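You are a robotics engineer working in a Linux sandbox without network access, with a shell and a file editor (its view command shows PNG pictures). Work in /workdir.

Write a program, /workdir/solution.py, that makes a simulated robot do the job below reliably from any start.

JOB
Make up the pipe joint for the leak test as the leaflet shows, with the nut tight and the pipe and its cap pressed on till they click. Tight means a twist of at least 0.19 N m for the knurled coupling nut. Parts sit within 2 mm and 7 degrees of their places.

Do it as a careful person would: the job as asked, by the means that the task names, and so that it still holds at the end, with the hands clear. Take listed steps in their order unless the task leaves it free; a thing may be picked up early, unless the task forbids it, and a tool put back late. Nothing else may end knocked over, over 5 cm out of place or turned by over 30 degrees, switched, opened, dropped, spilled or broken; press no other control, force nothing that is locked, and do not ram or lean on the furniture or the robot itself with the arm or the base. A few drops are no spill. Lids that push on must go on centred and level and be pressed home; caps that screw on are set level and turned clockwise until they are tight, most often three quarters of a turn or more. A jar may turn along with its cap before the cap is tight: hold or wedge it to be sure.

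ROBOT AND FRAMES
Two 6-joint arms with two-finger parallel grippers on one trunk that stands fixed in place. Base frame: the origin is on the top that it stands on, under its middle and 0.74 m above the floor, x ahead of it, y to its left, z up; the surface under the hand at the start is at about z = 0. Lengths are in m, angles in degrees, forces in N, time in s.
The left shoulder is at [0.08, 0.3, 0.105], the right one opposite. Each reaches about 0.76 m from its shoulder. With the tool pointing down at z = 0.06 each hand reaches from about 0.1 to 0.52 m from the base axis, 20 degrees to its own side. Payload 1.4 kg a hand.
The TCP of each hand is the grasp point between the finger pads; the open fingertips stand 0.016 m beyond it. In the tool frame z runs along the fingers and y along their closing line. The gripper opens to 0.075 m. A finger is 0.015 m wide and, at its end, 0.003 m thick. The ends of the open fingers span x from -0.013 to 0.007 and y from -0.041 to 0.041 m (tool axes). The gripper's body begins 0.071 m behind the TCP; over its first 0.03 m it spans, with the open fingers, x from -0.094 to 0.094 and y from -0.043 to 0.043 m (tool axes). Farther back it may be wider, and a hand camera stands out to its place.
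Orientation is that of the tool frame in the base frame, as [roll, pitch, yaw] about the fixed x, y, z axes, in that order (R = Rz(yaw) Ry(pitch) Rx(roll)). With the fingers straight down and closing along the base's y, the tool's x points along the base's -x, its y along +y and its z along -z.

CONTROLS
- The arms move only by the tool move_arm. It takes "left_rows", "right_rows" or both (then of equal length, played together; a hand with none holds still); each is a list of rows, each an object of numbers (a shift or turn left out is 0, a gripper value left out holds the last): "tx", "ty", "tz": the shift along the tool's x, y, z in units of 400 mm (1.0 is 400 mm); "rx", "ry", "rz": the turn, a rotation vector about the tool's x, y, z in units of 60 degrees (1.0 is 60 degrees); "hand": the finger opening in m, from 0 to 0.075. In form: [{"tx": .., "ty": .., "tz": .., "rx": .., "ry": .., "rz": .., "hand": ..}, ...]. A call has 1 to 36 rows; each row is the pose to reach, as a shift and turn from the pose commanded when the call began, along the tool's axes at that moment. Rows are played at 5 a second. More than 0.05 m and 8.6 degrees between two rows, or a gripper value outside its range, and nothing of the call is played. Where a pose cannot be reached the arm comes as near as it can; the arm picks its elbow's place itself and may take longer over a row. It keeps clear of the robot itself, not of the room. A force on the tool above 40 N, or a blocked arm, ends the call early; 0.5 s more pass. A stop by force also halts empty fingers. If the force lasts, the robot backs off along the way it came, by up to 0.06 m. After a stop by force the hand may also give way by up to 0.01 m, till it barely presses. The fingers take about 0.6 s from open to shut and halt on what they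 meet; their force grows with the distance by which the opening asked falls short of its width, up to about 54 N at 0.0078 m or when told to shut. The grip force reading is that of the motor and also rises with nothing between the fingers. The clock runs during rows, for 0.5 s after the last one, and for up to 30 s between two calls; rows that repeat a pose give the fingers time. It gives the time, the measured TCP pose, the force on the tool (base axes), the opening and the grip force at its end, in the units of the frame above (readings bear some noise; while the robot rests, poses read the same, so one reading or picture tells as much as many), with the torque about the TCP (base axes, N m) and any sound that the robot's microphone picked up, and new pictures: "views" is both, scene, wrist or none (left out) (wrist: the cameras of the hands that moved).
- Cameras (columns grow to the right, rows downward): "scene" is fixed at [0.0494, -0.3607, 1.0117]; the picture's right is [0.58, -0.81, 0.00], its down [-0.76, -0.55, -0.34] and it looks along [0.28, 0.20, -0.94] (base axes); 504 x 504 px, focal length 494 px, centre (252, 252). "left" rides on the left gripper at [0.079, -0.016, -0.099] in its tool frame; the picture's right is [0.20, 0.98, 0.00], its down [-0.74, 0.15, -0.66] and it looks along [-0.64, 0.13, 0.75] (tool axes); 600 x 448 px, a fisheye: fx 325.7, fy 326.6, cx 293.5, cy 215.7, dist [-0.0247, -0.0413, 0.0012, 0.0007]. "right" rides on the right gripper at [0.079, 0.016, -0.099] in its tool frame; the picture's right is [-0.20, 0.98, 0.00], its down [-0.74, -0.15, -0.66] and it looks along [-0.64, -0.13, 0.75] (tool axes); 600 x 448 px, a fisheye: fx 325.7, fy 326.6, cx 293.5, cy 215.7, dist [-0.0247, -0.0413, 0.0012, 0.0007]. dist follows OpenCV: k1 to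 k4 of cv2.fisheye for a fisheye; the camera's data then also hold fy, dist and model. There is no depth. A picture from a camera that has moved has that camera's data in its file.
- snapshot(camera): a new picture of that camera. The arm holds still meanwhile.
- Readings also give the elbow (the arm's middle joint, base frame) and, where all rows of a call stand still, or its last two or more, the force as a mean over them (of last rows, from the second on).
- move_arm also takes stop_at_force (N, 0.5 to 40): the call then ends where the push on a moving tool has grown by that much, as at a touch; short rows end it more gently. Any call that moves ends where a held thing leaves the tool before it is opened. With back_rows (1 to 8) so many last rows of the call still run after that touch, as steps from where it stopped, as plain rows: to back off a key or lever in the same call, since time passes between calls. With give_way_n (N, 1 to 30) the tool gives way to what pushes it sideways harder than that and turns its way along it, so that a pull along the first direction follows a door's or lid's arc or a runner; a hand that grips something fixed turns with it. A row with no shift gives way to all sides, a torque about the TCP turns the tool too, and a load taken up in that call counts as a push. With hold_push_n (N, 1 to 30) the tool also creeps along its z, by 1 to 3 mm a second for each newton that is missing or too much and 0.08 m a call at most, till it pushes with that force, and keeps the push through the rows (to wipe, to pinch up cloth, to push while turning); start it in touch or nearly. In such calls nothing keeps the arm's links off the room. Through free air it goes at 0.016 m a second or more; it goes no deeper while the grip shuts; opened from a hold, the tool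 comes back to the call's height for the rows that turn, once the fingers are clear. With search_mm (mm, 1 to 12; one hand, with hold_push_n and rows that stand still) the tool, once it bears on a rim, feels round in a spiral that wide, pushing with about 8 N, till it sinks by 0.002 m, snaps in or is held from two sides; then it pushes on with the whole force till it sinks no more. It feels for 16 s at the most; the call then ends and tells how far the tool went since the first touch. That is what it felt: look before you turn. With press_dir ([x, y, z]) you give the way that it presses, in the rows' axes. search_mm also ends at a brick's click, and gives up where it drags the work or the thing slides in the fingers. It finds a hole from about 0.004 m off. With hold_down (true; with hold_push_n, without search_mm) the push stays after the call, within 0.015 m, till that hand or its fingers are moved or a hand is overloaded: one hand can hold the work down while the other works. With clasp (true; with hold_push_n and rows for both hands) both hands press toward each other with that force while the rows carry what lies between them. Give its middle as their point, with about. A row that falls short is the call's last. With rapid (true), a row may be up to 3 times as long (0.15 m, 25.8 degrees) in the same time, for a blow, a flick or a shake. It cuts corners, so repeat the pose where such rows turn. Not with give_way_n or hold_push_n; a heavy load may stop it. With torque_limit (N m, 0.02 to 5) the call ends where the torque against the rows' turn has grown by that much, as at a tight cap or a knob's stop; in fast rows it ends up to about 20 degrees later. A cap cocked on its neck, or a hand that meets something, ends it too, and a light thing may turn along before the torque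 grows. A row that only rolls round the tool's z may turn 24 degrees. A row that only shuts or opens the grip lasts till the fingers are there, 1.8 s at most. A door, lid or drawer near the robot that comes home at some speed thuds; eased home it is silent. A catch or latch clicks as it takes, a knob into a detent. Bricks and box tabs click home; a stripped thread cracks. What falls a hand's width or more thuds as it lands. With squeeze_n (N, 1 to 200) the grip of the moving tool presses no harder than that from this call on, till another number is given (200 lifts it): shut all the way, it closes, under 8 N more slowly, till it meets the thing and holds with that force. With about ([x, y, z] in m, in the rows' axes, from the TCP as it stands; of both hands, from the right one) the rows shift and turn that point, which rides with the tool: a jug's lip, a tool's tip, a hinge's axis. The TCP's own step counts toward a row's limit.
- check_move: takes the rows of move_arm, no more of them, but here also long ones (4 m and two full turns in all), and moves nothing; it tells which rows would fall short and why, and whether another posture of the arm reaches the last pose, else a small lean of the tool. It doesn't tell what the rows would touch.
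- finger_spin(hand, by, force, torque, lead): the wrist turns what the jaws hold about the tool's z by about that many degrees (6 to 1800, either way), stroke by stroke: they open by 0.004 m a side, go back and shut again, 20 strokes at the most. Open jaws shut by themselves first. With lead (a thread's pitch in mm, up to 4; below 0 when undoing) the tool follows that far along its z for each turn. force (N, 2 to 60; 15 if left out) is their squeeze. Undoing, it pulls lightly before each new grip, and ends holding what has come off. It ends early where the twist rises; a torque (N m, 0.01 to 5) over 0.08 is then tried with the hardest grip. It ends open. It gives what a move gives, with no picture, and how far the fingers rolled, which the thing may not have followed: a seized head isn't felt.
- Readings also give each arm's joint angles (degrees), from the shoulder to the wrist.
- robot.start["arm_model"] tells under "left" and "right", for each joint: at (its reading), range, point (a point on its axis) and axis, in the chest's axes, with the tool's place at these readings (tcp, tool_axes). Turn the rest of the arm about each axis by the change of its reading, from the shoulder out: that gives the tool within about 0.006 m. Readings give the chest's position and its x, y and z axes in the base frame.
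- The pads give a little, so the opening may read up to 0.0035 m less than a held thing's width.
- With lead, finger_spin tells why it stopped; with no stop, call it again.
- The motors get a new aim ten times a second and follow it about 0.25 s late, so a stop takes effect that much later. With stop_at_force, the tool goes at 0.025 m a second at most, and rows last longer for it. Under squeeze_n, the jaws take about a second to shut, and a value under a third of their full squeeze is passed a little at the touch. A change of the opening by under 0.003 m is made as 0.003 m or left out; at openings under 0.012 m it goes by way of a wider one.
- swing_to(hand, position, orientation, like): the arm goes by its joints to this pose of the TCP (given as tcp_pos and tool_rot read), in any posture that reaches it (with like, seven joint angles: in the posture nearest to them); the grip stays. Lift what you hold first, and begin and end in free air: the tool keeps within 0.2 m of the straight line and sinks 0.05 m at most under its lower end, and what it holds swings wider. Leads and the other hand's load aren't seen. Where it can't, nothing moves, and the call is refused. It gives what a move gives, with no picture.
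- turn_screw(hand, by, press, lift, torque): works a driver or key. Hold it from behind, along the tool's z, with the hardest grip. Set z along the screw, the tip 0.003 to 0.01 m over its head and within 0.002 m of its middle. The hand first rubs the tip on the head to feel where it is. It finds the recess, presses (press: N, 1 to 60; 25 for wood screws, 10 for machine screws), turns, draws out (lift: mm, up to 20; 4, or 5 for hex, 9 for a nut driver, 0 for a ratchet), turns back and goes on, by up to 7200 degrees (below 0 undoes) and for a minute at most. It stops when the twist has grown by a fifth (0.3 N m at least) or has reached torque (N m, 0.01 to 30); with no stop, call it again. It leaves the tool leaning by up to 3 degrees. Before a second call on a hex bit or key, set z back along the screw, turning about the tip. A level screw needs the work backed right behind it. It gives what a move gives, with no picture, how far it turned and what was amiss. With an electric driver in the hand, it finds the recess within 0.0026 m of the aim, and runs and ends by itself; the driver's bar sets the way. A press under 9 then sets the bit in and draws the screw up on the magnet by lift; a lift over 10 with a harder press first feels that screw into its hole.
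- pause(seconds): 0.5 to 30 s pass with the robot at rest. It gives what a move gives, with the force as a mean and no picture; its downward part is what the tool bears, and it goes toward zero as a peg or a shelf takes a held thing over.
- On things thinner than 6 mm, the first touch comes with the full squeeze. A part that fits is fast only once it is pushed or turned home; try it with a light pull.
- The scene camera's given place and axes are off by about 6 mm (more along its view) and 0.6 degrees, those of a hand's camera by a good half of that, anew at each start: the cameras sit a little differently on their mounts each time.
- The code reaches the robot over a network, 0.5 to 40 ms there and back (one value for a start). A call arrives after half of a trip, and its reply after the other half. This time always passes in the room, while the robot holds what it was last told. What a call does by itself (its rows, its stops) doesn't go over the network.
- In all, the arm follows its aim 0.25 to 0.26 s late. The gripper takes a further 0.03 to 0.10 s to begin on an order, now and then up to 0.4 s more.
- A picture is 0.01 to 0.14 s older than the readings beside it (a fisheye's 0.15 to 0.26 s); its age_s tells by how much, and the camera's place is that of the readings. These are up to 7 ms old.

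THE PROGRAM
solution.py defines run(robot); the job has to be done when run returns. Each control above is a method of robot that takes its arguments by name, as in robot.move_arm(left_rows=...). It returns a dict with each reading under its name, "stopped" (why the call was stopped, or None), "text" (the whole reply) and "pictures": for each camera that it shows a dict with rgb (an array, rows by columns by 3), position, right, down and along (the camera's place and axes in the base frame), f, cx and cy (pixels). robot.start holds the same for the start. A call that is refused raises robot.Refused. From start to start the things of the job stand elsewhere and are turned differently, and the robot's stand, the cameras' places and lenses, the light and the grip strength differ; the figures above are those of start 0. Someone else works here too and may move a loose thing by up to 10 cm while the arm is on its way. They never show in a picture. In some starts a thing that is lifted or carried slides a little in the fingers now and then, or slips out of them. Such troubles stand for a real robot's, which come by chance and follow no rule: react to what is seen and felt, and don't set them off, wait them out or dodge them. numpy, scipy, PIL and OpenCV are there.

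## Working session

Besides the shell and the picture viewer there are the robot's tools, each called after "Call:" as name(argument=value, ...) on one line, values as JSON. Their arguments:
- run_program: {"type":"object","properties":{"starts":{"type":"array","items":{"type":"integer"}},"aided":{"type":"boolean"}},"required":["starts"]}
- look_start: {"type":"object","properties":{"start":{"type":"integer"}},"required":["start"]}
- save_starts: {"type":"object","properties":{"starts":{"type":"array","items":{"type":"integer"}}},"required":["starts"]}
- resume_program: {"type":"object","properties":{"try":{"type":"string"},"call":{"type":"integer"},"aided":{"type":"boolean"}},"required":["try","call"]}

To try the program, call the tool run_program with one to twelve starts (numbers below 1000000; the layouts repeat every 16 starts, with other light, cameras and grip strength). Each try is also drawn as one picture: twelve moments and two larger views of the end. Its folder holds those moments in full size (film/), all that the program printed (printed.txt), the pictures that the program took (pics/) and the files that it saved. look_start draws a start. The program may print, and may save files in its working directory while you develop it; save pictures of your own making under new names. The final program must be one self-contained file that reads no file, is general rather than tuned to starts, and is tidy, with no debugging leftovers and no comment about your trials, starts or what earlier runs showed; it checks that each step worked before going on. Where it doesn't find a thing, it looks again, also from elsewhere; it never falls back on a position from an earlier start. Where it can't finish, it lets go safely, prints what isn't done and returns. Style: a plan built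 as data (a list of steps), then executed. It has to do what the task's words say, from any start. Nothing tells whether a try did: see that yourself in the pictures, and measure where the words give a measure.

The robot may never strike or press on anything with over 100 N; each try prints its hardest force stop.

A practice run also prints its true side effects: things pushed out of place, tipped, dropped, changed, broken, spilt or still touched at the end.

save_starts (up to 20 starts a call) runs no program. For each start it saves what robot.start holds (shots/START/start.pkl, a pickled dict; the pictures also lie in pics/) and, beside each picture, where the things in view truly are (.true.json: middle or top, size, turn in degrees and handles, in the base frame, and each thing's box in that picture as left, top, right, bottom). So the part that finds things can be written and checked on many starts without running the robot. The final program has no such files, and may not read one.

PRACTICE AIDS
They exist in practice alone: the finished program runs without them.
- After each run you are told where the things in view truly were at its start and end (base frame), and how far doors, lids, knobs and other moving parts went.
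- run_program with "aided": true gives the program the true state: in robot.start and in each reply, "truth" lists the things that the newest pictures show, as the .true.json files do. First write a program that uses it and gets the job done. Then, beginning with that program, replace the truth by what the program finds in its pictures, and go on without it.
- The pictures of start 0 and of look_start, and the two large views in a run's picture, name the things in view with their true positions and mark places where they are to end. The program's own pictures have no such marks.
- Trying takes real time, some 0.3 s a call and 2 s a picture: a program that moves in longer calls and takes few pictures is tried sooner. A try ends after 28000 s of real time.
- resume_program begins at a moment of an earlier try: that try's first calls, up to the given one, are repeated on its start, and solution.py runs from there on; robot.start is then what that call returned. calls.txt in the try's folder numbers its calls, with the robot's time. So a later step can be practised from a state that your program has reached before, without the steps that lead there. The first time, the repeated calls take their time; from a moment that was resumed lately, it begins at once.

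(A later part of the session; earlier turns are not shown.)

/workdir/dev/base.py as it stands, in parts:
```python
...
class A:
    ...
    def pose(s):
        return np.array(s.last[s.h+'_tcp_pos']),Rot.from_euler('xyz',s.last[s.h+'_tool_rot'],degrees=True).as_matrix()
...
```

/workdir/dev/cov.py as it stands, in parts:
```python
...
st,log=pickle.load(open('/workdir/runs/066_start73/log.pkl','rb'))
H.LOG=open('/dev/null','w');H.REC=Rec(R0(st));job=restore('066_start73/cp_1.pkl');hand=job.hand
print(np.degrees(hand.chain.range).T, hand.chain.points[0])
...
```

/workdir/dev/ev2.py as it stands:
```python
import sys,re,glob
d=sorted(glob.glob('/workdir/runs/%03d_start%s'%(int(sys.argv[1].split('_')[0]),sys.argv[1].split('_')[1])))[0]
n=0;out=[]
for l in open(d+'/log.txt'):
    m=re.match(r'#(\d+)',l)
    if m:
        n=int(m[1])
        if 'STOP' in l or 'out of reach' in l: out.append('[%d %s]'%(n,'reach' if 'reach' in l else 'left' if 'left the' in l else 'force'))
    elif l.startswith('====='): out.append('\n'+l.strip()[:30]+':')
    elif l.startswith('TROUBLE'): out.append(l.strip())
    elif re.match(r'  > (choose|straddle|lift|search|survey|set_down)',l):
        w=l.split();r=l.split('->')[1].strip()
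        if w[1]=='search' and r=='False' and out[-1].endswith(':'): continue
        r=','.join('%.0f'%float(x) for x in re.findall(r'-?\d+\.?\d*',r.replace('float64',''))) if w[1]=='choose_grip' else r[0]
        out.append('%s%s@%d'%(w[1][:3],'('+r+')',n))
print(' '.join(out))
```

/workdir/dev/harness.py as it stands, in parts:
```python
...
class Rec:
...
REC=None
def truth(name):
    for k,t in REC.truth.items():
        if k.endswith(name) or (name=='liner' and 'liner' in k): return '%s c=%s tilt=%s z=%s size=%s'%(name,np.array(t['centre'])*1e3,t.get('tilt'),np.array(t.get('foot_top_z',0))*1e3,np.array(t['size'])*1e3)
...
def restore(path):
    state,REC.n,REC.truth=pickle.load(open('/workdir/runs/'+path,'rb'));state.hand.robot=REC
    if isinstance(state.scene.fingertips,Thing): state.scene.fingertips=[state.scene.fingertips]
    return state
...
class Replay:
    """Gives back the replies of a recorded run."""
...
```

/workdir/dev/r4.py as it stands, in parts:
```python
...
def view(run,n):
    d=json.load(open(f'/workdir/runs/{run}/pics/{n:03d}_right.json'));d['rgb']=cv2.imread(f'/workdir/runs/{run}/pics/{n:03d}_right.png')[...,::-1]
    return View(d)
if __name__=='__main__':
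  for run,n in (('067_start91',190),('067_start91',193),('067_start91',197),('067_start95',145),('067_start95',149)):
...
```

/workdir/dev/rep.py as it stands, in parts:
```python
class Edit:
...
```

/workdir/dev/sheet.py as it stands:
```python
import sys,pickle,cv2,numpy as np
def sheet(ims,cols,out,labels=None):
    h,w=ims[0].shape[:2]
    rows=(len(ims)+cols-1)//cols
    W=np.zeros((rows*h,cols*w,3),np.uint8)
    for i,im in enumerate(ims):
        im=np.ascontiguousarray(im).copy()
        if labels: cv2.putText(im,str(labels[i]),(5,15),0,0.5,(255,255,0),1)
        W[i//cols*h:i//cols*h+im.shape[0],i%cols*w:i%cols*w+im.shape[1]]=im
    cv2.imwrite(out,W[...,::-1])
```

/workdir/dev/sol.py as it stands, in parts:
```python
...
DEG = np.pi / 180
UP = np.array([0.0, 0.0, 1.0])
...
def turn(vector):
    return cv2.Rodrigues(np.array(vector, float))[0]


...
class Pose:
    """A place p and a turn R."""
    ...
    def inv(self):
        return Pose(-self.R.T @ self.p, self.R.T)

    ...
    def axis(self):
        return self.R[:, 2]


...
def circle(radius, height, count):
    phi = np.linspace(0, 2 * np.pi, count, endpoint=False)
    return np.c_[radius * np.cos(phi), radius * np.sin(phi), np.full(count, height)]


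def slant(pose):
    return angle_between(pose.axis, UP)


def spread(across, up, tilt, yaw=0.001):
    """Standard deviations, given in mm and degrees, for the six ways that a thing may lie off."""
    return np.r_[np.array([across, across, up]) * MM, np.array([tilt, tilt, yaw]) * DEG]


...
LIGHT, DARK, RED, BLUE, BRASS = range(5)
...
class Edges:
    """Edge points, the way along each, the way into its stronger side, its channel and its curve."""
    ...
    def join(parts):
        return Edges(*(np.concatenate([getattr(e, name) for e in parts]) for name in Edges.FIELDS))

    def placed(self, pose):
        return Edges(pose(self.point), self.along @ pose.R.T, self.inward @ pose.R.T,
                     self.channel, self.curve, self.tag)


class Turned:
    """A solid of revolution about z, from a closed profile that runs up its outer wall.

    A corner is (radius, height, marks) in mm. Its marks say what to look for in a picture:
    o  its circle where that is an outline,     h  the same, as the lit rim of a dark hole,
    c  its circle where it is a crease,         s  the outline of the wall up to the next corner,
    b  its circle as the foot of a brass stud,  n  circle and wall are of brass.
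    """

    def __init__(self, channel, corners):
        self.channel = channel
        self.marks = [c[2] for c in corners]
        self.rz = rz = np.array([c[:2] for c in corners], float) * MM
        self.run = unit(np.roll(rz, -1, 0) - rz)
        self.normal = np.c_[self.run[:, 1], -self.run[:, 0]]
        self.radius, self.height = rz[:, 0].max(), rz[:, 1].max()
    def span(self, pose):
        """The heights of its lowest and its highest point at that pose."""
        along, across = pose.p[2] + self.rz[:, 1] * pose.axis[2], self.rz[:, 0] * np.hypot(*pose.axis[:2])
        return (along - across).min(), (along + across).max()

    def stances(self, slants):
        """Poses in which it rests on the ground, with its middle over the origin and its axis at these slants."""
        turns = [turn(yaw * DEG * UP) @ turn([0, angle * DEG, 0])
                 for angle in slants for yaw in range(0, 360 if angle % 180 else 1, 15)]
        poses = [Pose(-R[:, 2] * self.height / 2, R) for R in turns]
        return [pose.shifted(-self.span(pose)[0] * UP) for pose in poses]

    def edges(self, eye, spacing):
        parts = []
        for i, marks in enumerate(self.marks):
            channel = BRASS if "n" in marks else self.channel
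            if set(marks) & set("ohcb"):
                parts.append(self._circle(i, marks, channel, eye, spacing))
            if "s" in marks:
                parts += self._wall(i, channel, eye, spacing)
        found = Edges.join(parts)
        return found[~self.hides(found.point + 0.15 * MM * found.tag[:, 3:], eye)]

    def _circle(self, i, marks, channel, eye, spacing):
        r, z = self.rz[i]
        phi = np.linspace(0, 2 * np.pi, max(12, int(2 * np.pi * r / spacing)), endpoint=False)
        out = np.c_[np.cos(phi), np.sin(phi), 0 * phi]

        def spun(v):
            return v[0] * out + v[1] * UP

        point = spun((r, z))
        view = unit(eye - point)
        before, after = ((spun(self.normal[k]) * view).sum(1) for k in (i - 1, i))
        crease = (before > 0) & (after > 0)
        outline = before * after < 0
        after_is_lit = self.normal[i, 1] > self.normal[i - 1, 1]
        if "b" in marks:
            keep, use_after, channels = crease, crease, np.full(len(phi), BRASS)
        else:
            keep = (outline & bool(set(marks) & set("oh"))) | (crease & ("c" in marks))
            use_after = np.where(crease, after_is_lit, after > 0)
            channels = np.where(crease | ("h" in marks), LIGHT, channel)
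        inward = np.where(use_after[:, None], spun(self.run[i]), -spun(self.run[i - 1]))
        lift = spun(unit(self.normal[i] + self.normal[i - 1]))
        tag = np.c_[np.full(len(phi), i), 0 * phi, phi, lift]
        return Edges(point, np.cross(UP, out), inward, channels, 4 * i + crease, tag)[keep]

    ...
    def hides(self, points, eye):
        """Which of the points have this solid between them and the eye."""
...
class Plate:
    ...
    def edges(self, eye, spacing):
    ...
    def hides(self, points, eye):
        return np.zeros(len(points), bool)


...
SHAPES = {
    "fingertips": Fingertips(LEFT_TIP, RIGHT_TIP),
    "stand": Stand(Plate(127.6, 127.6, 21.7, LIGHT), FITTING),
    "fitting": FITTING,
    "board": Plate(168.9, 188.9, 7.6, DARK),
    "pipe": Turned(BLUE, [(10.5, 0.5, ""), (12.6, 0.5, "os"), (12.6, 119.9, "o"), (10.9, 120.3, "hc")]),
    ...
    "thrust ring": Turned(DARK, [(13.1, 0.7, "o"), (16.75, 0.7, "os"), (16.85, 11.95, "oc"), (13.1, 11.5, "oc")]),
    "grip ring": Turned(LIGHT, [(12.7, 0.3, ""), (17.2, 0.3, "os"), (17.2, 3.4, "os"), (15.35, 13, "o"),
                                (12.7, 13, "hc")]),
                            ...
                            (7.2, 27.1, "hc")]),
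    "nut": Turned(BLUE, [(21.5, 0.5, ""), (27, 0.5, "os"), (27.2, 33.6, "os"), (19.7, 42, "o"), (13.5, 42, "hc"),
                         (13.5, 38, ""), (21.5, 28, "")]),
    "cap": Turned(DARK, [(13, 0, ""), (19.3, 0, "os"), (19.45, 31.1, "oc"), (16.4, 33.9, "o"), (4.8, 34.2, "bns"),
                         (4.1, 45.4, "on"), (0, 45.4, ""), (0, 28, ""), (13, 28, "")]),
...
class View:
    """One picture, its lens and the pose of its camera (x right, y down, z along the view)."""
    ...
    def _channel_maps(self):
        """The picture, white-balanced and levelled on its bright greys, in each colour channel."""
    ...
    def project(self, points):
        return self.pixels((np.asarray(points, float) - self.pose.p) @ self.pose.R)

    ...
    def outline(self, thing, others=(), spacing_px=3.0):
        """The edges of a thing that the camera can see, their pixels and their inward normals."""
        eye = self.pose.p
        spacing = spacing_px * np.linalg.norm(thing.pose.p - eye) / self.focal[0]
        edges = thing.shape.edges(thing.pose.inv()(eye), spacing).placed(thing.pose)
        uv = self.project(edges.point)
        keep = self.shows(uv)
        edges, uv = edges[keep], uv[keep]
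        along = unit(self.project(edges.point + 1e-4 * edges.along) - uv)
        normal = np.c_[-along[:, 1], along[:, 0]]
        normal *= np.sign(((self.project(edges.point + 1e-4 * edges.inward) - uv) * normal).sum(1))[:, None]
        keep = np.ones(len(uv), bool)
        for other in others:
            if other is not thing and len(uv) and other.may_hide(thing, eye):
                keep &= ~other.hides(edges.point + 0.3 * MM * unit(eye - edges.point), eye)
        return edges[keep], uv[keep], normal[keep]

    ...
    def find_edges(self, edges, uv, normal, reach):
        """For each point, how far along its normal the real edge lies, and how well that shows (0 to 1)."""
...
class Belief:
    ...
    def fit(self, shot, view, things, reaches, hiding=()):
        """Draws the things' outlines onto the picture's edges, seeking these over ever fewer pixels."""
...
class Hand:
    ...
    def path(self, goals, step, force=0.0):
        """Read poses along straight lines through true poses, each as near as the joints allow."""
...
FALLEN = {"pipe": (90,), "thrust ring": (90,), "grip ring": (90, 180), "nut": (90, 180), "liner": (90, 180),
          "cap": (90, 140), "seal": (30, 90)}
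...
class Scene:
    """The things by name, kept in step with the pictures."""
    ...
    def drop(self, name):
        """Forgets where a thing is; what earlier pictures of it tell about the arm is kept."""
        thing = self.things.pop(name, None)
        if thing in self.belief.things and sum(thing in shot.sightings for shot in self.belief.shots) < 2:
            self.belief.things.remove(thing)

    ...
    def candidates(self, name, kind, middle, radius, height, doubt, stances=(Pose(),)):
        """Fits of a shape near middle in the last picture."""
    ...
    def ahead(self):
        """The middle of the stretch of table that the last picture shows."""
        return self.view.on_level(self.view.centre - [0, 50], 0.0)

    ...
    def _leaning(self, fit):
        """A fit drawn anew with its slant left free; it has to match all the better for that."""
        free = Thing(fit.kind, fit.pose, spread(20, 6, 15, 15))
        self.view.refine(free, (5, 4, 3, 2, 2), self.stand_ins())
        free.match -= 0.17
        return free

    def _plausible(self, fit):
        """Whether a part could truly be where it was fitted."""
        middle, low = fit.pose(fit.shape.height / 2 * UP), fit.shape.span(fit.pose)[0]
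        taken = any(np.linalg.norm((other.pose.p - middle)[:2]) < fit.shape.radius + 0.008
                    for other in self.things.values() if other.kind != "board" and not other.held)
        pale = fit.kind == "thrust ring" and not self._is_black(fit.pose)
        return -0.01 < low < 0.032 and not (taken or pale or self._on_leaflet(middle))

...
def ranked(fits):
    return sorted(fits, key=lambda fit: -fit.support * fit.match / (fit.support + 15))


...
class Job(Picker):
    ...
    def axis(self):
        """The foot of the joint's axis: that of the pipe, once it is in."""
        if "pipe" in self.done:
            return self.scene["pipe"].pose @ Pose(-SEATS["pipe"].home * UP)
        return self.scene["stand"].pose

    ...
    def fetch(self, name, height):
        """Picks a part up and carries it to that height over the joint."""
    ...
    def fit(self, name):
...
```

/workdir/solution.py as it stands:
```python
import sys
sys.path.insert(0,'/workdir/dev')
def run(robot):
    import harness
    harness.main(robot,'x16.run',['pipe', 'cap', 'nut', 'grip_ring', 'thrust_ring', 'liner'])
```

View /workdir/pics/o.png

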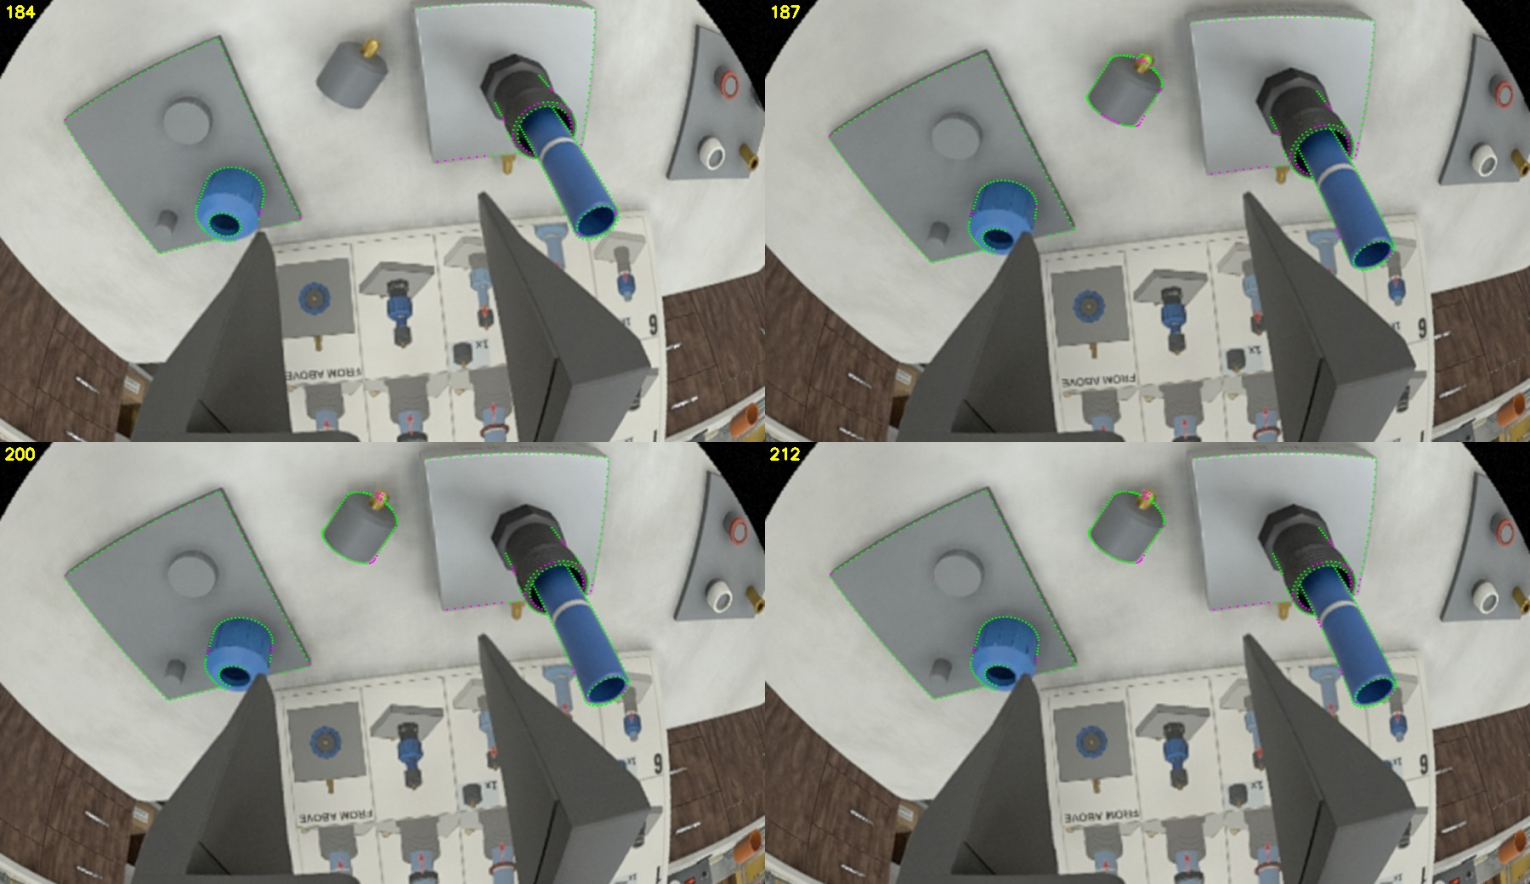

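```bash
cd /workdir/dev; cat > dr.py <<'EOF'
"""Offline replay of a drop test: dr.py RUN_START cpname part N : stops after the look at call N; gives job"""
import sys,os,glob,pickle
import harness as H, j
from harness import *
class Stop(Exception): pass
def upto(rs,cp,name,N):
    run=sorted(glob.glob('/workdir/runs/%03d_start%s'%(int(rs.split('_')[0]),rs.split('_')[1])))[0]
    H.LOG=open('/dev/null','w')
    rp=Replay(os.path.basename(run));H.REC=Rec(rp)
    job=restore(os.path.basename(run)+'/cp_%s.pkl'%cp);rp.i=H.REC.n
    look=Scene.look
    def look2(sc,*a,**k):
        look(sc,*a,**k)
        if H.REC.n>=N: raise Stop()
    Scene.look=look2
    try: job.fetch(name,0.175)
    except Stop: pass
    Scene.look=look
    return job
def show(f):
    p=f.pose;m=p(f.shape.height/2*UP)
    return '%s slant %.0f yaw %.0f low %.1f m %.2f/%.0f'%(m*1e3,slant(p),np.degrees(np.arctan2(p.axis[1],p.axis[0])),f.shape.span(p)[0]*1e3,f.match,f.support)
def cands(job,name):
    sc=job.scene;sc.drop(name);shape=SHAPES[name]
    a=sc.candidates(name,name,sc.ahead(),0.2,0.012,spread(20,6,0.5))
    b=sc.candidates(name,name,sc.ahead(),0.2,0.004,spread(20,6,6,8),shape.stances(FALLEN[name]))
    c=[sc._leaning(f) for f in ranked(a+b)[:3]]
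    for t,l in (('up',a),('fallen',b),('lean',c)):
        for f in l: print(t,show(f),sc._plausible(f))
if __name__=='__main__':
    rs,cp,name,N=sys.argv[1:5];name=name.replace('_',' ')
    job=upto(rs,cp,name,int(N))
    if name in job.scene: print('now',show(job.scene[name]))
    print('truth',H.REC.truth.get(j.SHORT.get(name,name)))
    cands(job,name)
EOF
python dr.py 76_201 dcap cap 184; python dr.py 76_201 dcap cap 187;  python dr.py 76_201 dcap cap 191
```

```text
truth {'name': 'push-on cap', 'centre': [0.34, -0.307, 0.02], 'size': [0.039, 0.039, 0.046], 'yaw': 48.0, 'tilt': 90, 'foot_top_z': [-0.003, 0.043]}
up [ 398.63 -428.47   43.73] slant 0 yaw 49 low 21.0 m 0.43/33 False
up [ 302.41 -289.07   20.27] slant 0 yaw 122 low -2.5 m 0.30/31 True
up [ 325.97 -305.84   25.29] slant 1 yaw -75 low 2.3 m 0.28/29 True
up [ 401.85 -203.71   28.12] slant 0 yaw 3 low 5.3 m 0.32/21 True
fallen [ 322.64 -302.05   16.24] slant 135 yaw 126 low -3.5 m 0.90/81 True
fallen [ 328.89 -307.93   17.87] slant 130 yaw -31 low -2.4 m 0.73/53 True
fallen [ 328.32 -307.66   18.97] slant 132 yaw -29 low -1.1 m 0.67/49 True
fallen [ 322.56 -302.05   16.4 ] slant 135 yaw 126 low -3.3 m 0.91/82 True
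lean [ 322.72 -302.05   15.99] slant 134 yaw 126 low -3.8 m 0.75/82 True
lean [ 322.77 -302.05   15.91] slant 135 yaw 126 low -3.8 m 0.74/81 True
lean [ 331.4  -309.61   16.  ] slant 112 yaw -37 low -5.2 m 0.56/52 True
now [ 322.38 -301.96   16.94] slant 136 yaw 124 low -2.6 m 0.82/75
truth {'name': 'push-on cap', 'centre': [0.34, -0.307, 0.02], 'size': [0.039, 0.039, 0.046], 'yaw': 48.0, 'tilt': 90, 'foot_top_z': [-0.003, 0.043]}
up [ 340.74 -198.89   34.12] slant 0 yaw -142 low 11.4 m 0.55/28 False
up [ 402.03 -159.02   34.7 ] slant 0 yaw 0 low 12.0 m 0.00/0 True
up [ 399.25 -429.66   40.89] slant 0 yaw 47 low 18.1 m 0.52/33 False
up [ 325.91 -308.84   23.1 ] slant 1 yaw -123 low 0.2 m 0.37/39 True
fallen [ 322.37 -301.98   17.42] slant 138 yaw 121 low -2.2 m 0.88/80 True
fallen [ 323.17 -302.06   16.14] slant 139 yaw 118 low -3.7 m 0.82/73 True
fallen [ 328.99 -308.18   18.59] slant 127 yaw -29 low -2.0 m 0.77/57 True
fallen [ 322.41 -301.99   17.28] slant 139 yaw 120 low -2.4 m 0.84/76 True
lean [ 322.68 -302.02   16.84] slant 138 yaw 120 low -2.9 m 0.71/79 True
lean [ 322.87 -302.07   16.45] slant 139 yaw 120 low -3.4 m 0.70/78 True
lean [ 322.81 -302.06   16.58] slant 139 yaw 120 low -3.2 m 0.70/79 True
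now [ 322.31 -302.05   16.98] slant 136 yaw 124 low -2.6 m 0.12/19
truth {'name': 'push-on cap', 'centre': [0.34, -0.307, 0.02], 'size': [0.039, 0.039, 0.046], 'yaw': 48.0, 'tilt': 90, 'foot_top_z': [-0.003, 0.043]}
up [ 394.23 -408.42   42.45] slant 1 yaw 36 low 19.4 m 0.39/42 True
up [ 394.64 -211.54   35.99] slant 0 yaw -110 low 13.2 m 0.88/21 True
up [ 544.22 -383.7    36.06] slant 0 yaw 53 low 13.3 m 0.46/18 False
up [ 498.29 -216.01   36.02] slant 0 yaw 74 low 13.3 m 0.00/0 False
fallen [ 330.63 -310.66   19.72] slant 90 yaw -42 low 0.2 m 0.97/115 True
fallen [ 319.89 -297.26   25.14] slant 141 yaw -86 low 4.9 m 0.66/90 True
fallen [ 317.64 -295.34   29.86] slant 138 yaw -77 low 10.3 m 0.62/89 True
fallen [ 322.32 -292.89   29.23] slant 139 yaw -53 low 9.4 m 0.63/90 True
lean [ 330.64 -310.68   19.7 ] slant 90 yaw -42 low 0.2 m 0.80/115 True
lean [ 319.82 -296.95   25.47] slant 141 yaw -86 low 5.2 m 0.45/85 True
lean [ 322.39 -292.37   30.97] slant 137 yaw -49 low 11.5 m 0.47/93 True
```

```bash
cd /workdir/dev; python ev2.py 76_202 | cut -c1-1500; python ev2.py 76_201 | cut -c1-1200
```

```text
===== pipe: sur(T)@21 cho(0,15)@21 str(T)@39 lif(T)@43 sea(T)@56 cho(-3,-15)@56 str(T)@74 lif(T)@78 set(N)@85 sea(T)@91 cho(84,30)@91 str(T)@109 lif(T)@113 [117 reach] set(N)@120 sea(T)@126 cho(-37,-15)@126 str(T)@141 lif(T)@145 set(N)@152 sea(T)@158 cho(67,-38)@158 [162 reach] str(T)@170 lif(T)@174 set(N)@181 sea(T)@187 cho(0,15)@187 str(T)@199 lif(T)@203 
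===== cap: cho(0,15)@249 str(T)@259 lif(T)@263 sea(T)@276 cho(-76,-38)@276 str(T)@294 lif(T)@298 set(N)@306 sea(T)@312 cho(58,30)@312 str(F)@315 sea(T)@324 cho(-124,-30)@324 str(F)@327 sea(T)@336 cho(56,30)@336 str(F)@339 sea(T)@348 cho(-125,-30)@348 str(F)@351 sea(T)@361 cho(55,30)@361 str(F)@364 sea(T)@373 cho(-126,-30)@373 str(F)@376 sea(T)@385 cho(56,30)@385 str(F)@388 TROUBLE the cap could not be picked up 
===== nut: cho(0,15)@393 str(T)@402 lif(T)@406 sea(T)@419 cho(60,38)@419 str(T)@434 lif(T)@438 set(N)@445 sea(T)@451 cho(72,38)@451 [458 reach] [461 reach] [464 reach] [467 reach] [470 reach] str(F)@472 sea(T)@481 cho(-107,-38)@481 [488 reach] [491 reach] str(F)@493 sea(T)@503 cho(73,38)@503 [510 reach] [513 reach] [516 reach] [519 reach] [522 reach] str(F)@524 sea(T)@533 cho(-108,-38)@533 [540 reach] [544 reach] [547 reach] str(F)@549 sea(T)@558 cho(73,38)@558 [565 reach] [568 reach] [571 reach] [574 reach] [577 reach] str(F)@579 sea(T)@589 cho(-107,-38)@589 [597 reach] [601 reach] [604 reach] [607 reach] [610 reach] str(F)@612 sea(T)@621 cho(72,38)@621 [637 reach] str(T)@639 lif(T)@643 set(N)@651 TROUBLE the nut could not be picked up 
===== grip ring: sur(T)@659 cho(0,20)@659 str(T)@675 lif(T)@679 sea(T)@692 cho(-4,15)@692 str(F)@701 sea(T)@710 cho(-1,15)@710 str(F)@713 sea(T)@722 cho(-2,15)@722 str(F)@725 sea(T)@734 cho(-6,15)@734 str(F)@737 sea(T)@746 cho(-2,15)@746 str(F)@749 sea(T)@758 cho(-7,15)@758 str(F)@767 sea(T)@776 cho(-6,15)@776 str(F)@779 sea(T)@788 cho(-6,15)@788 str(F)@794 TROUBLE the grip ring could not be picked up 
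===== thrust ring: cho(-30,30)@799 str(F)@808 sea(F)@811 sur(T)@817 cho(-30,25)@817 str(F)@826 sea(F)@829 sur(T)@835 cho(-60,40)@835 str(T)@847 lif(T)@851 sea(T)@864 cho(0,20)@864 str(T)@879 lif(T)@883 set(N)@893 
===== liner: cho(0,35)@893 str(T)@910 lif(T)@914 sea(T)@927 cho(-28,15)@927 str(T)@949 lif(T)@954 set(N)@962 sea(T)@980 cho(0,38)@980 str(F)@983 sea(T)@998 cho(-83,38)@998 str(T)@1010 lif(T)@1014 set(N)@1021 sea(T)@1028 cho(-30,15)@1028 str(T)@1037 lif(T)@1041 set(N)@1051

===== pipe: sur(T)@22 cho(0,15)@22 str(T)@31 lif(T)@35 sea(T)@50 cho(3,-15)@50 str(T)@59 lif(T)@63 set(N)@70 sea(T)@76 cho(83,30)@76 str(T)@85 lif(T)@89 set(N)@96 sea(T)@102 cho(0,15)@102 str(T)@117 lif(T)@121 
===== cap: cho(0,15)@158 str(T)@170 lif(T)@174 sea(T)@187 cho(-56,30)@187 str(F)@191 sea(T)@200 cho(-61,30)@200 str(F)@203 sea(T)@212 cho(120,-38)@212 str(F)@221 sea(T)@230 cho(118,-38)@230 str(F)@239 sea(T)@248 cho(-61,30)@248 str(F)@251 sea(T)@260 cho(-61,30)@260 str(F)@263 sea(T)@272 cho(119,-38)@272 str(F)@275 sea(T)@284 cho(-60,30)@284 str(F)@287 TROUBLE the cap could not be picked up 
===== nut: cho(0,15)@292 str(T)@304 lif(T)@308 sea(T)@321 cho(86,38)@321 str(T)@339 lif(T)@343 set(N)@350 sea(T)@356 cho(0,15)@356 str(T)@371 lif(T)@375 set(N)@385 
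===== grip ring: sur(T)@391 cho(0,20)@391 str(T)@403 lif(T)@407 sea(T)@420 cho(-7,15)@420 str(F)@430 sea(T)@439 cho(-9,15)@439 str(F)@448 sea(T)@458 cho(-5,15)@458 str(F)@464 sea(T)@473 cho(-12,15)@473 str(F)@482 sea(T)@491 cho(-10,15)@491 str(F)@500 sea(T)@509 cho(-11,15)@509 str(F)@518 sea(T)@527 cho(-9,15)@527 str(F)@536 sea(T)@545 cho(-7,15)@545 str(F)@554 TROUBLE the grip ring could not be picked up 
===== thrust ring: cho(0,20)@559 str(T)@578 lif(T)@582 sea(F)@601 sur(F)@622 sea(F)@673 TROUBLE the thrust ring was not found 
===== liner: cho(0,35)@675 str(T)@693 lif(T)@697 sea(T)@710 cho(-62,-15)@710 str(T)@722 lif(T)@726 set(N)@733 sea(F)@748 sur(F)@769 sea(F)@821 TROUBLE the liner was not found
```

```bash
cd /workdir/dev; python dr.py 76_201 dgrip grip_ring 417; python dr.py 76_201 dgrip grip_ring 420;  python dr.py 76_201 dgrip grip_ring 423; python dr.py 76_201 dgrip grip_ring 430; python - <<'EOF'
import cv2
from sheet import sheet
fs=['/workdir/runs/076_start201/ov_%03d.jpg'%n for n in (420,423,426,430)]+['/workdir/runs/076_start202/ov_%03d.jpg'%n for n in (692,695,698,701)]
ims=[cv2.imread(f)[...,::-1] for f in fs]
sheet([i[0:400,250:650] for i in ims],4,'/workdir/pics/o.png',[f[-7:] for f in fs])
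EOF
```

```text
truth {'name': 'grip ring', 'centre': [0.397, -0.042, 0.007], 'size': [0.035, 0.035, 0.013], 'yaw': 113.0, 'tilt': 180, 'foot_top_z': [0.0, 0.013]}
up [370.98 -40.16  20.65] slant 0 yaw -113 low 14.4 m 0.69/50 True
up [527.24 -41.32  27.46] slant 0 yaw -173 low 21.2 m 0.27/15 False
up [539.5  -25.54  14.72] slant 0 yaw 81 low 8.5 m 0.45/24 False
up [ 548.66 -119.86   17.39] slant 0 yaw -159 low 11.2 m 0.31/17 False
fallen [378.6  -34.94   9.72] slant 166 yaw 36 low -0.2 m 0.71/40 True
fallen [378.07 -35.5   10.31] slant 100 yaw 32 low -6.1 m 0.87/44 True
fallen [377.78 -35.45  10.69] slant 100 yaw 36 low -5.7 m 0.87/44 True
fallen [378.04 -35.37   8.23] slant 80 yaw -147 low -9.8 m 0.63/44 True
lean [380.4  -33.91   5.08] slant 102 yaw 32 low -11.3 m 0.74/47 False
lean [380.01 -34.09   5.9 ] slant 102 yaw 32 low -10.5 m 0.74/49 False
lean [379.9  -34.15   3.83] slant 24 yaw -147 low -8.8 m 0.63/52 True
now [379.97 -34.1    5.89] slant 101 yaw 33 low -10.4 m 0.82/48
truth {'name': 'grip ring', 'centre': [0.397, -0.042, 0.007], 'size': [0.035, 0.035, 0.013], 'yaw': 113.0, 'tilt': 180, 'foot_top_z': [0.0, 0.013]}
up [370.18 -40.64  20.67] slant 0 yaw -121 low 14.5 m 0.63/51 True
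up [530.3  -29.83  24.2 ] slant 0 yaw -89 low 17.9 m 0.41/23 False
up [ 548.3  -120.     19.88] slant 0 yaw -167 low 13.6 m 0.32/19 False
up [ 544.16 -171.25   20.18] slant 0 yaw 154 low 14.0 m 0.32/18 False
fallen [378.7  -34.68   8.1 ] slant 99 yaw 38 low -8.4 m 0.77/44 True
fallen [378.87 -34.74   7.9 ] slant 99 yaw 33 low -8.7 m 0.73/43 True
fallen [378.68 -34.88  10.03] slant 165 yaw 38 low -0.2 m 0.66/45 True
fallen [377.87 -36.04  10.26] slant 98 yaw 25 low -6.3 m 0.73/42 True
lean [381.2  -33.22   3.22] slant 102 yaw 35 low -13.1 m 0.63/46 False
lean [381.12 -33.28   3.39] slant 101 yaw 34 low -12.9 m 0.63/46 False
lean [380.68 -33.55   4.29] slant 101 yaw 32 low -12.0 m 0.63/46 False
now [379.58 -34.29   6.21] slant 97 yaw 35 low -10.5 m 0.53/46
truth {'name': 'grip ring', 'centre': [0.397, -0.042, 0.007], 'size': [0.035, 0.035, 0.013], 'yaw': 113.0, 'tilt': 180, 'foot_top_z': [0.0, 0.013]}
up [370.   -39.33  16.76] slant 0 yaw 11 low 10.5 m 0.54/66 True
up [ 519.33 -204.5    15.32] slant 0 yaw -26 low 9.0 m 0.33/24 False
up [677.68  56.09  10.97] slant 0 yaw 81 low 4.7 m 0.23/11 False
up [672.14  72.09  13.04] slant 0 yaw 68 low 6.7 m 0.20/10 False
fallen [377.72 -35.86   5.54] slant 179 yaw -119 low -1.2 m 0.74/69 True
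fallen [272.08  41.95  19.99] slant 88 yaw 179 low 2.6 m 0.75/26 True
fallen [271.63  35.46  20.88] slant 91 yaw -1 low 3.8 m 0.98/50 True
fallen [376.52 -35.6   10.08] slant 93 yaw 41 low -6.9 m 0.61/55 True
lean [271.62  35.68  20.68] slant 92 yaw -0 low 3.6 m 0.49/50 True
lean [377.83 -35.81   5.37] slant 179 yaw -116 low -1.3 m 0.57/69 True
lean [377.99 -34.89   8.07] slant 91 yaw 34 low -9.1 m 0.47/55 True
now [378.56 -34.86   8.15] slant 96 yaw 41 low -8.6 m 0.40/52
truth {'name': 'grip ring', 'centre': [0.397, -0.042, 0.007], 'size': [0.035, 0.035, 0.013], 'yaw': 113.0, 'tilt': 180, 'foot_top_z': [0.0, 0.013]}
up [ 442.23 -173.85   20.6 ] slant 0 yaw -92 low 14.3 m 0.35/38 True
up [335.88  68.04  17.1 ] slant 0 yaw 146 low 10.9 m 0.11/8 False
up [ 438.85 -117.24   26.84] slant 1 yaw 178 low 20.5 m 0.28/34 True
up [ 496.64 -203.75   21.59] slant 0 yaw 142 low 15.4 m 0.44/28 False
fallen [374.81 -37.28  20.01] slant 93 yaw -156 low 3.0 m 0.45/75 True
fallen [ 520.17 -205.66   10.45] slant 168 yaw 136 low 1.0 m 0.68/32 False
fallen [375.61 -37.01  19.03] slant 93 yaw -150 low 2.0 m 0.46/73 True
fallen [417.1  -27.14   8.45] slant 178 yaw -81 low 1.4 m 0.38/32 True
lean [ 513.71 -203.     13.06] slant 166 yaw 136 low 3.0 m 0.48/32 False
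lean [375.38 -37.08  19.23] slant 93 yaw -151 low 2.2 m 0.32/79 True
lean [375.19 -37.14  19.58] slant 93 yaw -154 low 2.6 m 0.25/68 True
```

View /workdir/pics/o.png

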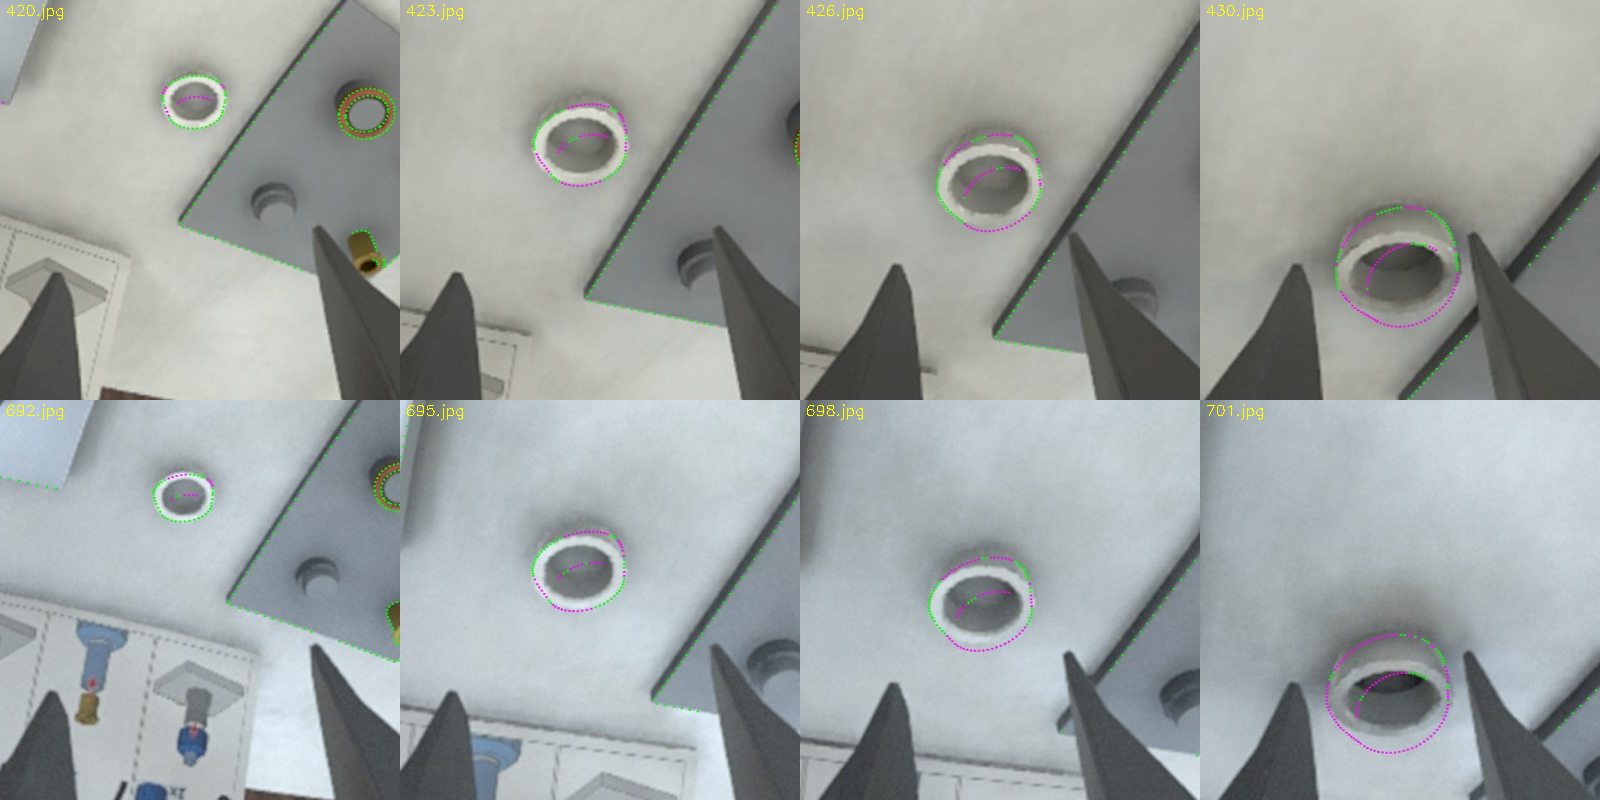

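```bash
cd /workdir/dev; nproc; free -g | head -2; cat > ds.py <<'EOF'
"""collects the states at each find(fallen) of a drop run: ds.py RUN_START parts..."""
import sys,os,glob,pickle,copy
import harness as H, j, x16
from harness import *
rs=sys.argv[1]
run=sorted(glob.glob('/workdir/runs/%03d_start%s'%(int(rs.split('_')[0]),rs.split('_')[1])))[0]
os.makedirs('/tmp/ds',exist_ok=True);os.makedirs('/tmp/w'+rs,exist_ok=True);os.chdir('/tmp/w'+rs)
H.LOG=open('/dev/null','w');rp=Replay(os.path.basename(run));H.REC=Rec(rp);H.draw=j.draw=lambda *a:None
def pack(v):
    d=dict(v.__dict__)
    for k in('maps','colour','_gradients'): d.pop(k)
    return d
PREV=[None];look=Scene.look
def look2(sc,*a,**k):
    PREV[0]=sc.view;look(sc,*a,**k)
Scene.look=look2
def save(sc,name,tag):
    h=sc.hand;r=h.robot;h.robot=None;v=sc.view;sc.view=None
    pickle.dump((sc,pack(v),pack(PREV[0]),name,H.REC.truth.get(j.SHORT.get(name,name))),open('/tmp/ds/%s_%04d_%s.pkl'%(rs,H.REC.n,tag),'wb'));h.robot=r;sc.view=v
find=Scene.find
def find2(sc,name,fallen=False):
    if fallen: save(sc,name,'f')
    return find(sc,name,fallen)
Scene.find=find2
sees=Scene.sees
def sees2(sc,name):
    if sys._getframe(1).f_code.co_name=='search': save(sc,name,'c')
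    return sees(sc,name)
Scene.sees=sees2
x16.run(H.REC,*sys.argv[2:])
EOF
for s in 200 201 202; do (OMP_NUM_THREADS=1 python ds.py 76_$s pipe cap nut grip_ring thrust_ring liner > /tmp/ds_$s.txt 2>&1 &) ; done; sleep 200; cat /tmp/ds_20*.txt; ls /tmp/ds | wc -l
```

```text
2
               total        used        free      shared  buff/cache   available
Mem:               3           0           3           0           0           3
82
```

```bash
cd /workdir/dev; cp -r ../src src76; cp sol.py sol76.py; cat rep.py; cat build.py; cat > /tmp/e1.py <<'EOF'
import sys; sys.path.insert(0,'/workdir/dev')
import rep
E=rep.Edit('b_shapes')
E('''    b  its circle as the foot of a brass stud,  n  circle and wall are of brass.
''','''    b  its circle as the foot of a brass stud,  n  circle and wall are of brass,
    u  as h and c, but only from underneath.
''')
E('''    def edges(self, eye, spacing):
        parts = []
        for i, marks in enumerate(self.marks):
            channel = BRASS if "n" in marks else self.channel
            if set(marks) & set("ohcb"):
                parts.append(self._circle(i, marks, channel, eye, spacing))''','''    def edges(self, eye, up, spacing):
        """What shows from the eye with the light coming from up, both in the shape's own frame."""
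        parts = []
        for i, marks in enumerate(self.marks):
            channel = BRASS if "n" in marks else self.channel
            marks = marks.replace("u", "hc" if eye[2] < 0 else "")
            if set(marks) & set("ohcb"):
                parts.append(self._circle(i, marks, channel, eye, up, spacing))''')
E('def _circle(self, i, marks, channel, eye, spacing):','def _circle(self, i, marks, channel, eye, up, spacing):')
E('after_is_lit = self.normal[i, 1] > self.normal[i - 1, 1]','after_is_lit = spun(self.normal[i] - self.normal[i - 1]) @ up > 0')
E('''    def edges(self, eye, spacing):
        parts = []
        for i, out in''','''    def edges(self, eye, up, spacing):
        parts = []
        for i, out in''')
E('''    def edges(self, eye, spacing):
        plate = self.plate.edges(eye, spacing)
        return Edges.join([plate[~self.fitting.hides(plate.point, eye)], self.fitting.edges(eye, spacing)])''','''    def edges(self, eye, up, spacing):
        plate = self.plate.edges(eye, up, spacing)
        return Edges.join([plate[~self.fitting.hides(plate.point, eye)], self.fitting.edges(eye, up, spacing)])''')
E('''    def edges(self, eye, spacing):
        return self.all''','''    def edges(self, eye, up, spacing):
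        return self.all''')
E('[(12.7, 0.3, ""), (17.2, 0.3, "os")','[(12.7, 0.3, "u"), (17.2, 0.3, "osu")')
E('[(21.5, 0.5, ""), (27, 0.5, "os")','[(21.5, 0.5, "u"), (27, 0.5, "os")')
E('[(13, 0, ""), (19.3, 0, "os")','[(13, 0, "u"), (19.3, 0, "os")')
E=rep.Edit('c_vision')
E('edges = thing.shape.edges(thing.pose.inv()(eye), spacing).placed(thing.pose)','edges = thing.shape.edges(thing.pose.inv()(eye), UP @ thing.pose.R, spacing).placed(thing.pose)')
EOF
python /tmp/e1.py; sleep 120; cat /tmp/ds_20*.txt; ls /tmp/ds | wc -l
```

```text
class Edit:
    def __init__(s,name): s.p='/workdir/src/'+name+'.py';s.s=open(s.p).read()
    def __call__(s,a,b):
        assert s.s.count(a)==1,(s.s.count(a),a)
        s.s=s.s.replace(a,b);open(s.p,'w').write(s.s);return s
    def span(s,a,b,new):
        i=s.s.index(a);j=s.s.index(b,i);s.s=s.s[:i]+new+s.s[j:];open(s.p,'w').write(s.s);return s
import glob,sys
src=''.join(open(f).read() for f in sorted(glob.glob('/workdir/src/[a-z]_*.py')))
open('/workdir/dev/sol.py','w').write(src)
if len(sys.argv)>1 and sys.argv[1]=='final': open('/workdir/solution.py','w').write(src)
else:
    open('/workdir/solution.py','w').write(f'''import sys
sys.path.insert(0,'/workdir/dev')
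def run(robot):
    import harness
    harness.main(robot,{sys.argv[1]!r},{sys.argv[2:]!r})
''')
pipe 41 (352 -477 68 t0) 69 ok
cap 136 (200 -320 19 t137) 100 ok tilt 15 depth 4.6 (316 -198 200 t0)[ -0.47   2.8  178.02]
nut 259 (291 -341 21 t0) 33 ok tilt 15 depth 8.6 (318 -200 198 t0)[ -0.18  -0.19 177.48]
grip ring 324 (367 -32 7 t0) 39 ok tilt 14 depth 19.1 (316 -198 184 t1)[ -0.29   2.73 177.61]
thrust ring 533 (296 -91 6 t0) 38 ok tilt 15 depth 18.0 (318 -198 180 t1)[  0.83   2.09 174.08]
liner 594 (380 -98 10 t84) 71 ok tilt 45 depth 16.5 (311 -202 188 t3)[ -4.85   0.88 174.82]
166
```

```bash
cd /workdir/dev; cat > /tmp/e2.py <<'EOF'
import sys; sys.path.insert(0,'/workdir/dev')
import rep
E=rep.Edit('b_shapes')
E.span('    def stances(self, slants):','        poses = [Pose(-R','''    def stances(self, angle):
        """Poses in which it rests on the ground, with its middle over the origin and its axis at that slant."""
        turns = [turn(yaw * DEG * UP) @ turn([0, angle * DEG, 0]) for yaw in range(0, 360 if angle % 180 else 1, 15)]
''')
E=rep.Edit('f_scene')
E('''        if slants:
            fits += self.candidates(name, name, self.ahead(), 0.2, 0.004, spread(20, 6, 6, 8), shape.stances(slants))
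''','''        for angle in slants:
            fits += self.candidates(name, name, self.ahead(), 0.2, 0.004, spread(20, 6, 6, 8), shape.stances(angle))
''')
EOF
python /tmp/e2.py; python build.py x16.run cap; cat > de.py <<'EOF'
"""evaluates find on the saved states: de.py GLOB [v]"""
import sys,glob,pickle,os,time
import harness as H
from harness import *
from dr import show
def unpack(d):
    v=View.__new__(View);v.__dict__.update(d);v.maps,v._gradients=v._channel_maps(),{};return v
def load(f):
    sc,v,pv,name,t=pickle.load(open(f,'rb'));sc.view=unpack(v);sc.earlier=unpack(pv);return sc,name,t
def over(view,fit,k=3,half=45):
    e,uv,n=view.outline(fit);s,w=view.find_edges(e,uv,n,2) if len(e)>1 else ([],[])
    c=np.round(view.project(fit.pose(fit.shape.height/2*UP))).astype(int)
    pad=cv2.copyMakeBorder(view.rgb,300,300,300,300,0)[c[1]+300-half:c[1]+300+half,c[0]+300-half:c[0]+300+half]
    im=cv2.resize((255*(pad/255.)**.7).astype(np.uint8),None,fx=k,fy=k,interpolation=cv2.INTER_CUBIC)
    for u,ss,ww in zip(uv,s,w): cv2.circle(im,tuple(np.round(((u-c+half+.5)*k-.5)*16).astype(int)),14,(0,255,0) if ww>0.2 and abs(ss)<1.2 else (255,0,255),-1,cv2.LINE_AA,4)
    return im
if __name__=='__main__':
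    fs=sorted(sum([glob.glob('/tmp/ds/76_'+g+'.pkl') for g in sys.argv[1].split(',')],[]));ims=[];labels=[]
    for f in fs:
        sc,name,t=load(f)
        if len(sys.argv)>2 and sys.argv[2]!='-' and name.replace(' ','_') not in sys.argv[2].split(','): continue
        t0=time.process_time();ok=sc.find(name,fallen=True);dt=time.process_time()-t0
        verdict='none'
        if ok:
            th=sc[name];m=th.pose(th.shape.height/2*UP);d=np.linalg.norm((m-t['centre'])[:2]-[-0.013,0])
            verdict='ok' if d<0.025 and abs(slant(th.pose)-t['tilt'])<15 else 'WRONG'
            ims.append(over(sc.view,th));labels.append(os.path.basename(f)[3:-4])
        print(os.path.basename(f)[3:-4],name,'t%d'%t['tilt'],verdict,show(sc[name]) if ok else '','%.0fs'%dt,flush=True)
    if ims:
        from sheet import sheet
        sheet(ims[:30],6,'/workdir/pics/o.png',labels[:30])
EOF
sleep 45; cat /tmp/ds_201.txt /tmp/ds_202.txt | cut -c1-60; ls /tmp/ds | tr '\n' ' ' | sed 's/76_//g;s/.pkl//g'
```

```text
pipe 42 (294 -369 12 t90) 116 ok
cap 181 (340 -307 20 t90) 111 FAIL the cap could not be pick
nut 315 (434 -289 27 t90) 70 ok tilt 15 depth 8.6 (363 -197 
grip ring 414 (397 -42 7 t180) 145 FAIL the grip ring could 
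thrust ring 589 (353 40 31 t0) 86 FAIL the thrust ring was n
liner 704 (439 119 44 t1) 119 FAIL the liner was not found (
pipe 50 (289 -364 12 t90) 199 ok
cap 270 (426 -383 28 t19) 123 FAIL the cap could not be pick
nut 413 (352 -315 21 t180) 240 FAIL the nut could not be pic
grip ring 686 (417 -68 7 t177) 113 FAIL the grip ring could 
thrust ring 858 (387 127 14 t0) 35 ok tilt 21 depth 16.0 (38
liner 921 (420 -40 10 t84) 130 ok tilt 14 depth 11.4 (420 -4
200_0044_f 200_0047_c 200_0139_f 200_0142_f 200_0145_f 200_0148_c 200_0181_f 200_0184_c 200_0210_f 200_0213_c 200_0263_f 200_0266_c 200_0327_f 200_0330_c 200_0536_f 200_0539_c 200_0597_f 200_0600_c 200_0633_f 200_0636_f 200_0639_f 200_0642_c 201_0046_f 201_0050_c 201_0073_f 201_00c 201_0099_f 201_0102_c 201_0184_f 201_0187_c 201_0197_f 201_0200_c 201_0209_f 201_0212_c 201_0227_f 201_0230_c 201_0245_f 201_0248_c 201_0257_f 201_0260_c 201_0269_f 201_0272_c 201_0281_f 201_0284_c 201_0318_f 201_0321_c 201_0353_f 201_0356_c 201_0417_f 201_0420_c 201_0436_f 201_0439_c 201_0454_f 201_0458_c 201_0470_f 201_0473_c 201_0488_f 201_0491_c 201_0506_f 201_0509_c 201_0524_f 201_0527_c 201_0542_f 201_0545_c 201_0592_f 201_0595_f 201_0598_f 201_0601_f 201_0625_f 201_0628_f 201_0631_f 201_0634_f 201_0637_f 201_0640_f 201_0643_f 201_0646_f 201_0649_f 201_0652_f 201_0655_f 201_0658_f 201_0661_f 201_0664_f 201_0667_f 201_0670_f 201_0673_f 201_0707_f 201_0710_c 201_0736_f 201_0739_f 201_0742_f 201_0745_f 201_0748_c 201_0748_f 201_0772_f 201_0775_f 201_0778_f 201_0781_f 201_0784_f 201_0787_f 201_0790_f 201_0793_f 201_0796_f 201_0799_f 201_0803_f 201_0806_f 201_0809_f 201_0812_f 201_0815_f 201_0818_f 201_0821_f 202_0053_f 202_0056_c 202_0088_f 202_0091_c 202_0123_f 202_0126_c 202_0155_f 202_0158_c 202_0184_f 202_0187_c 202_0273_f 202_02c 202_0309_f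 202_0312_c 202_0321_f 202_0324_c 202_0333_f 202_0336_c 202_0345_f 202_0348_c 202_0358_f 202_0361_c 202_0370_f 202_0373_c 202_0382_f 202_0385_c 202_0416_f 202_0419_c 202_0448_f 202_0451_c 202_0478_f 202_0481_c 202_0499_f 202_0503_c 202_0530_f 202_0533_c 202_0555_f 202_0558_c 202_0585_f 202_0589_c 202_0618_f 202_0621_c 202_0689_f 202_0692_c 202_0707_f 202_0710_c 202_0719_f 202_0722_c 202_0731_f 202_0734_c 202_0743_f 202_0746_c 202_0755_f 202_0758_c 202_0773_f 202_07c 202_0785_f 202_0788_c 202_0861_f 202_0864_c 202_0924_f 202_0927_c 202_0965_f 202_0968_f 202_0971_f 202_0974_c 202_0974_f 202_0977_f 202_0980_c 202_0989_f 202_0992_f 202_0995_f 202_0998_c 202_1024_f 202_1028_c 
```

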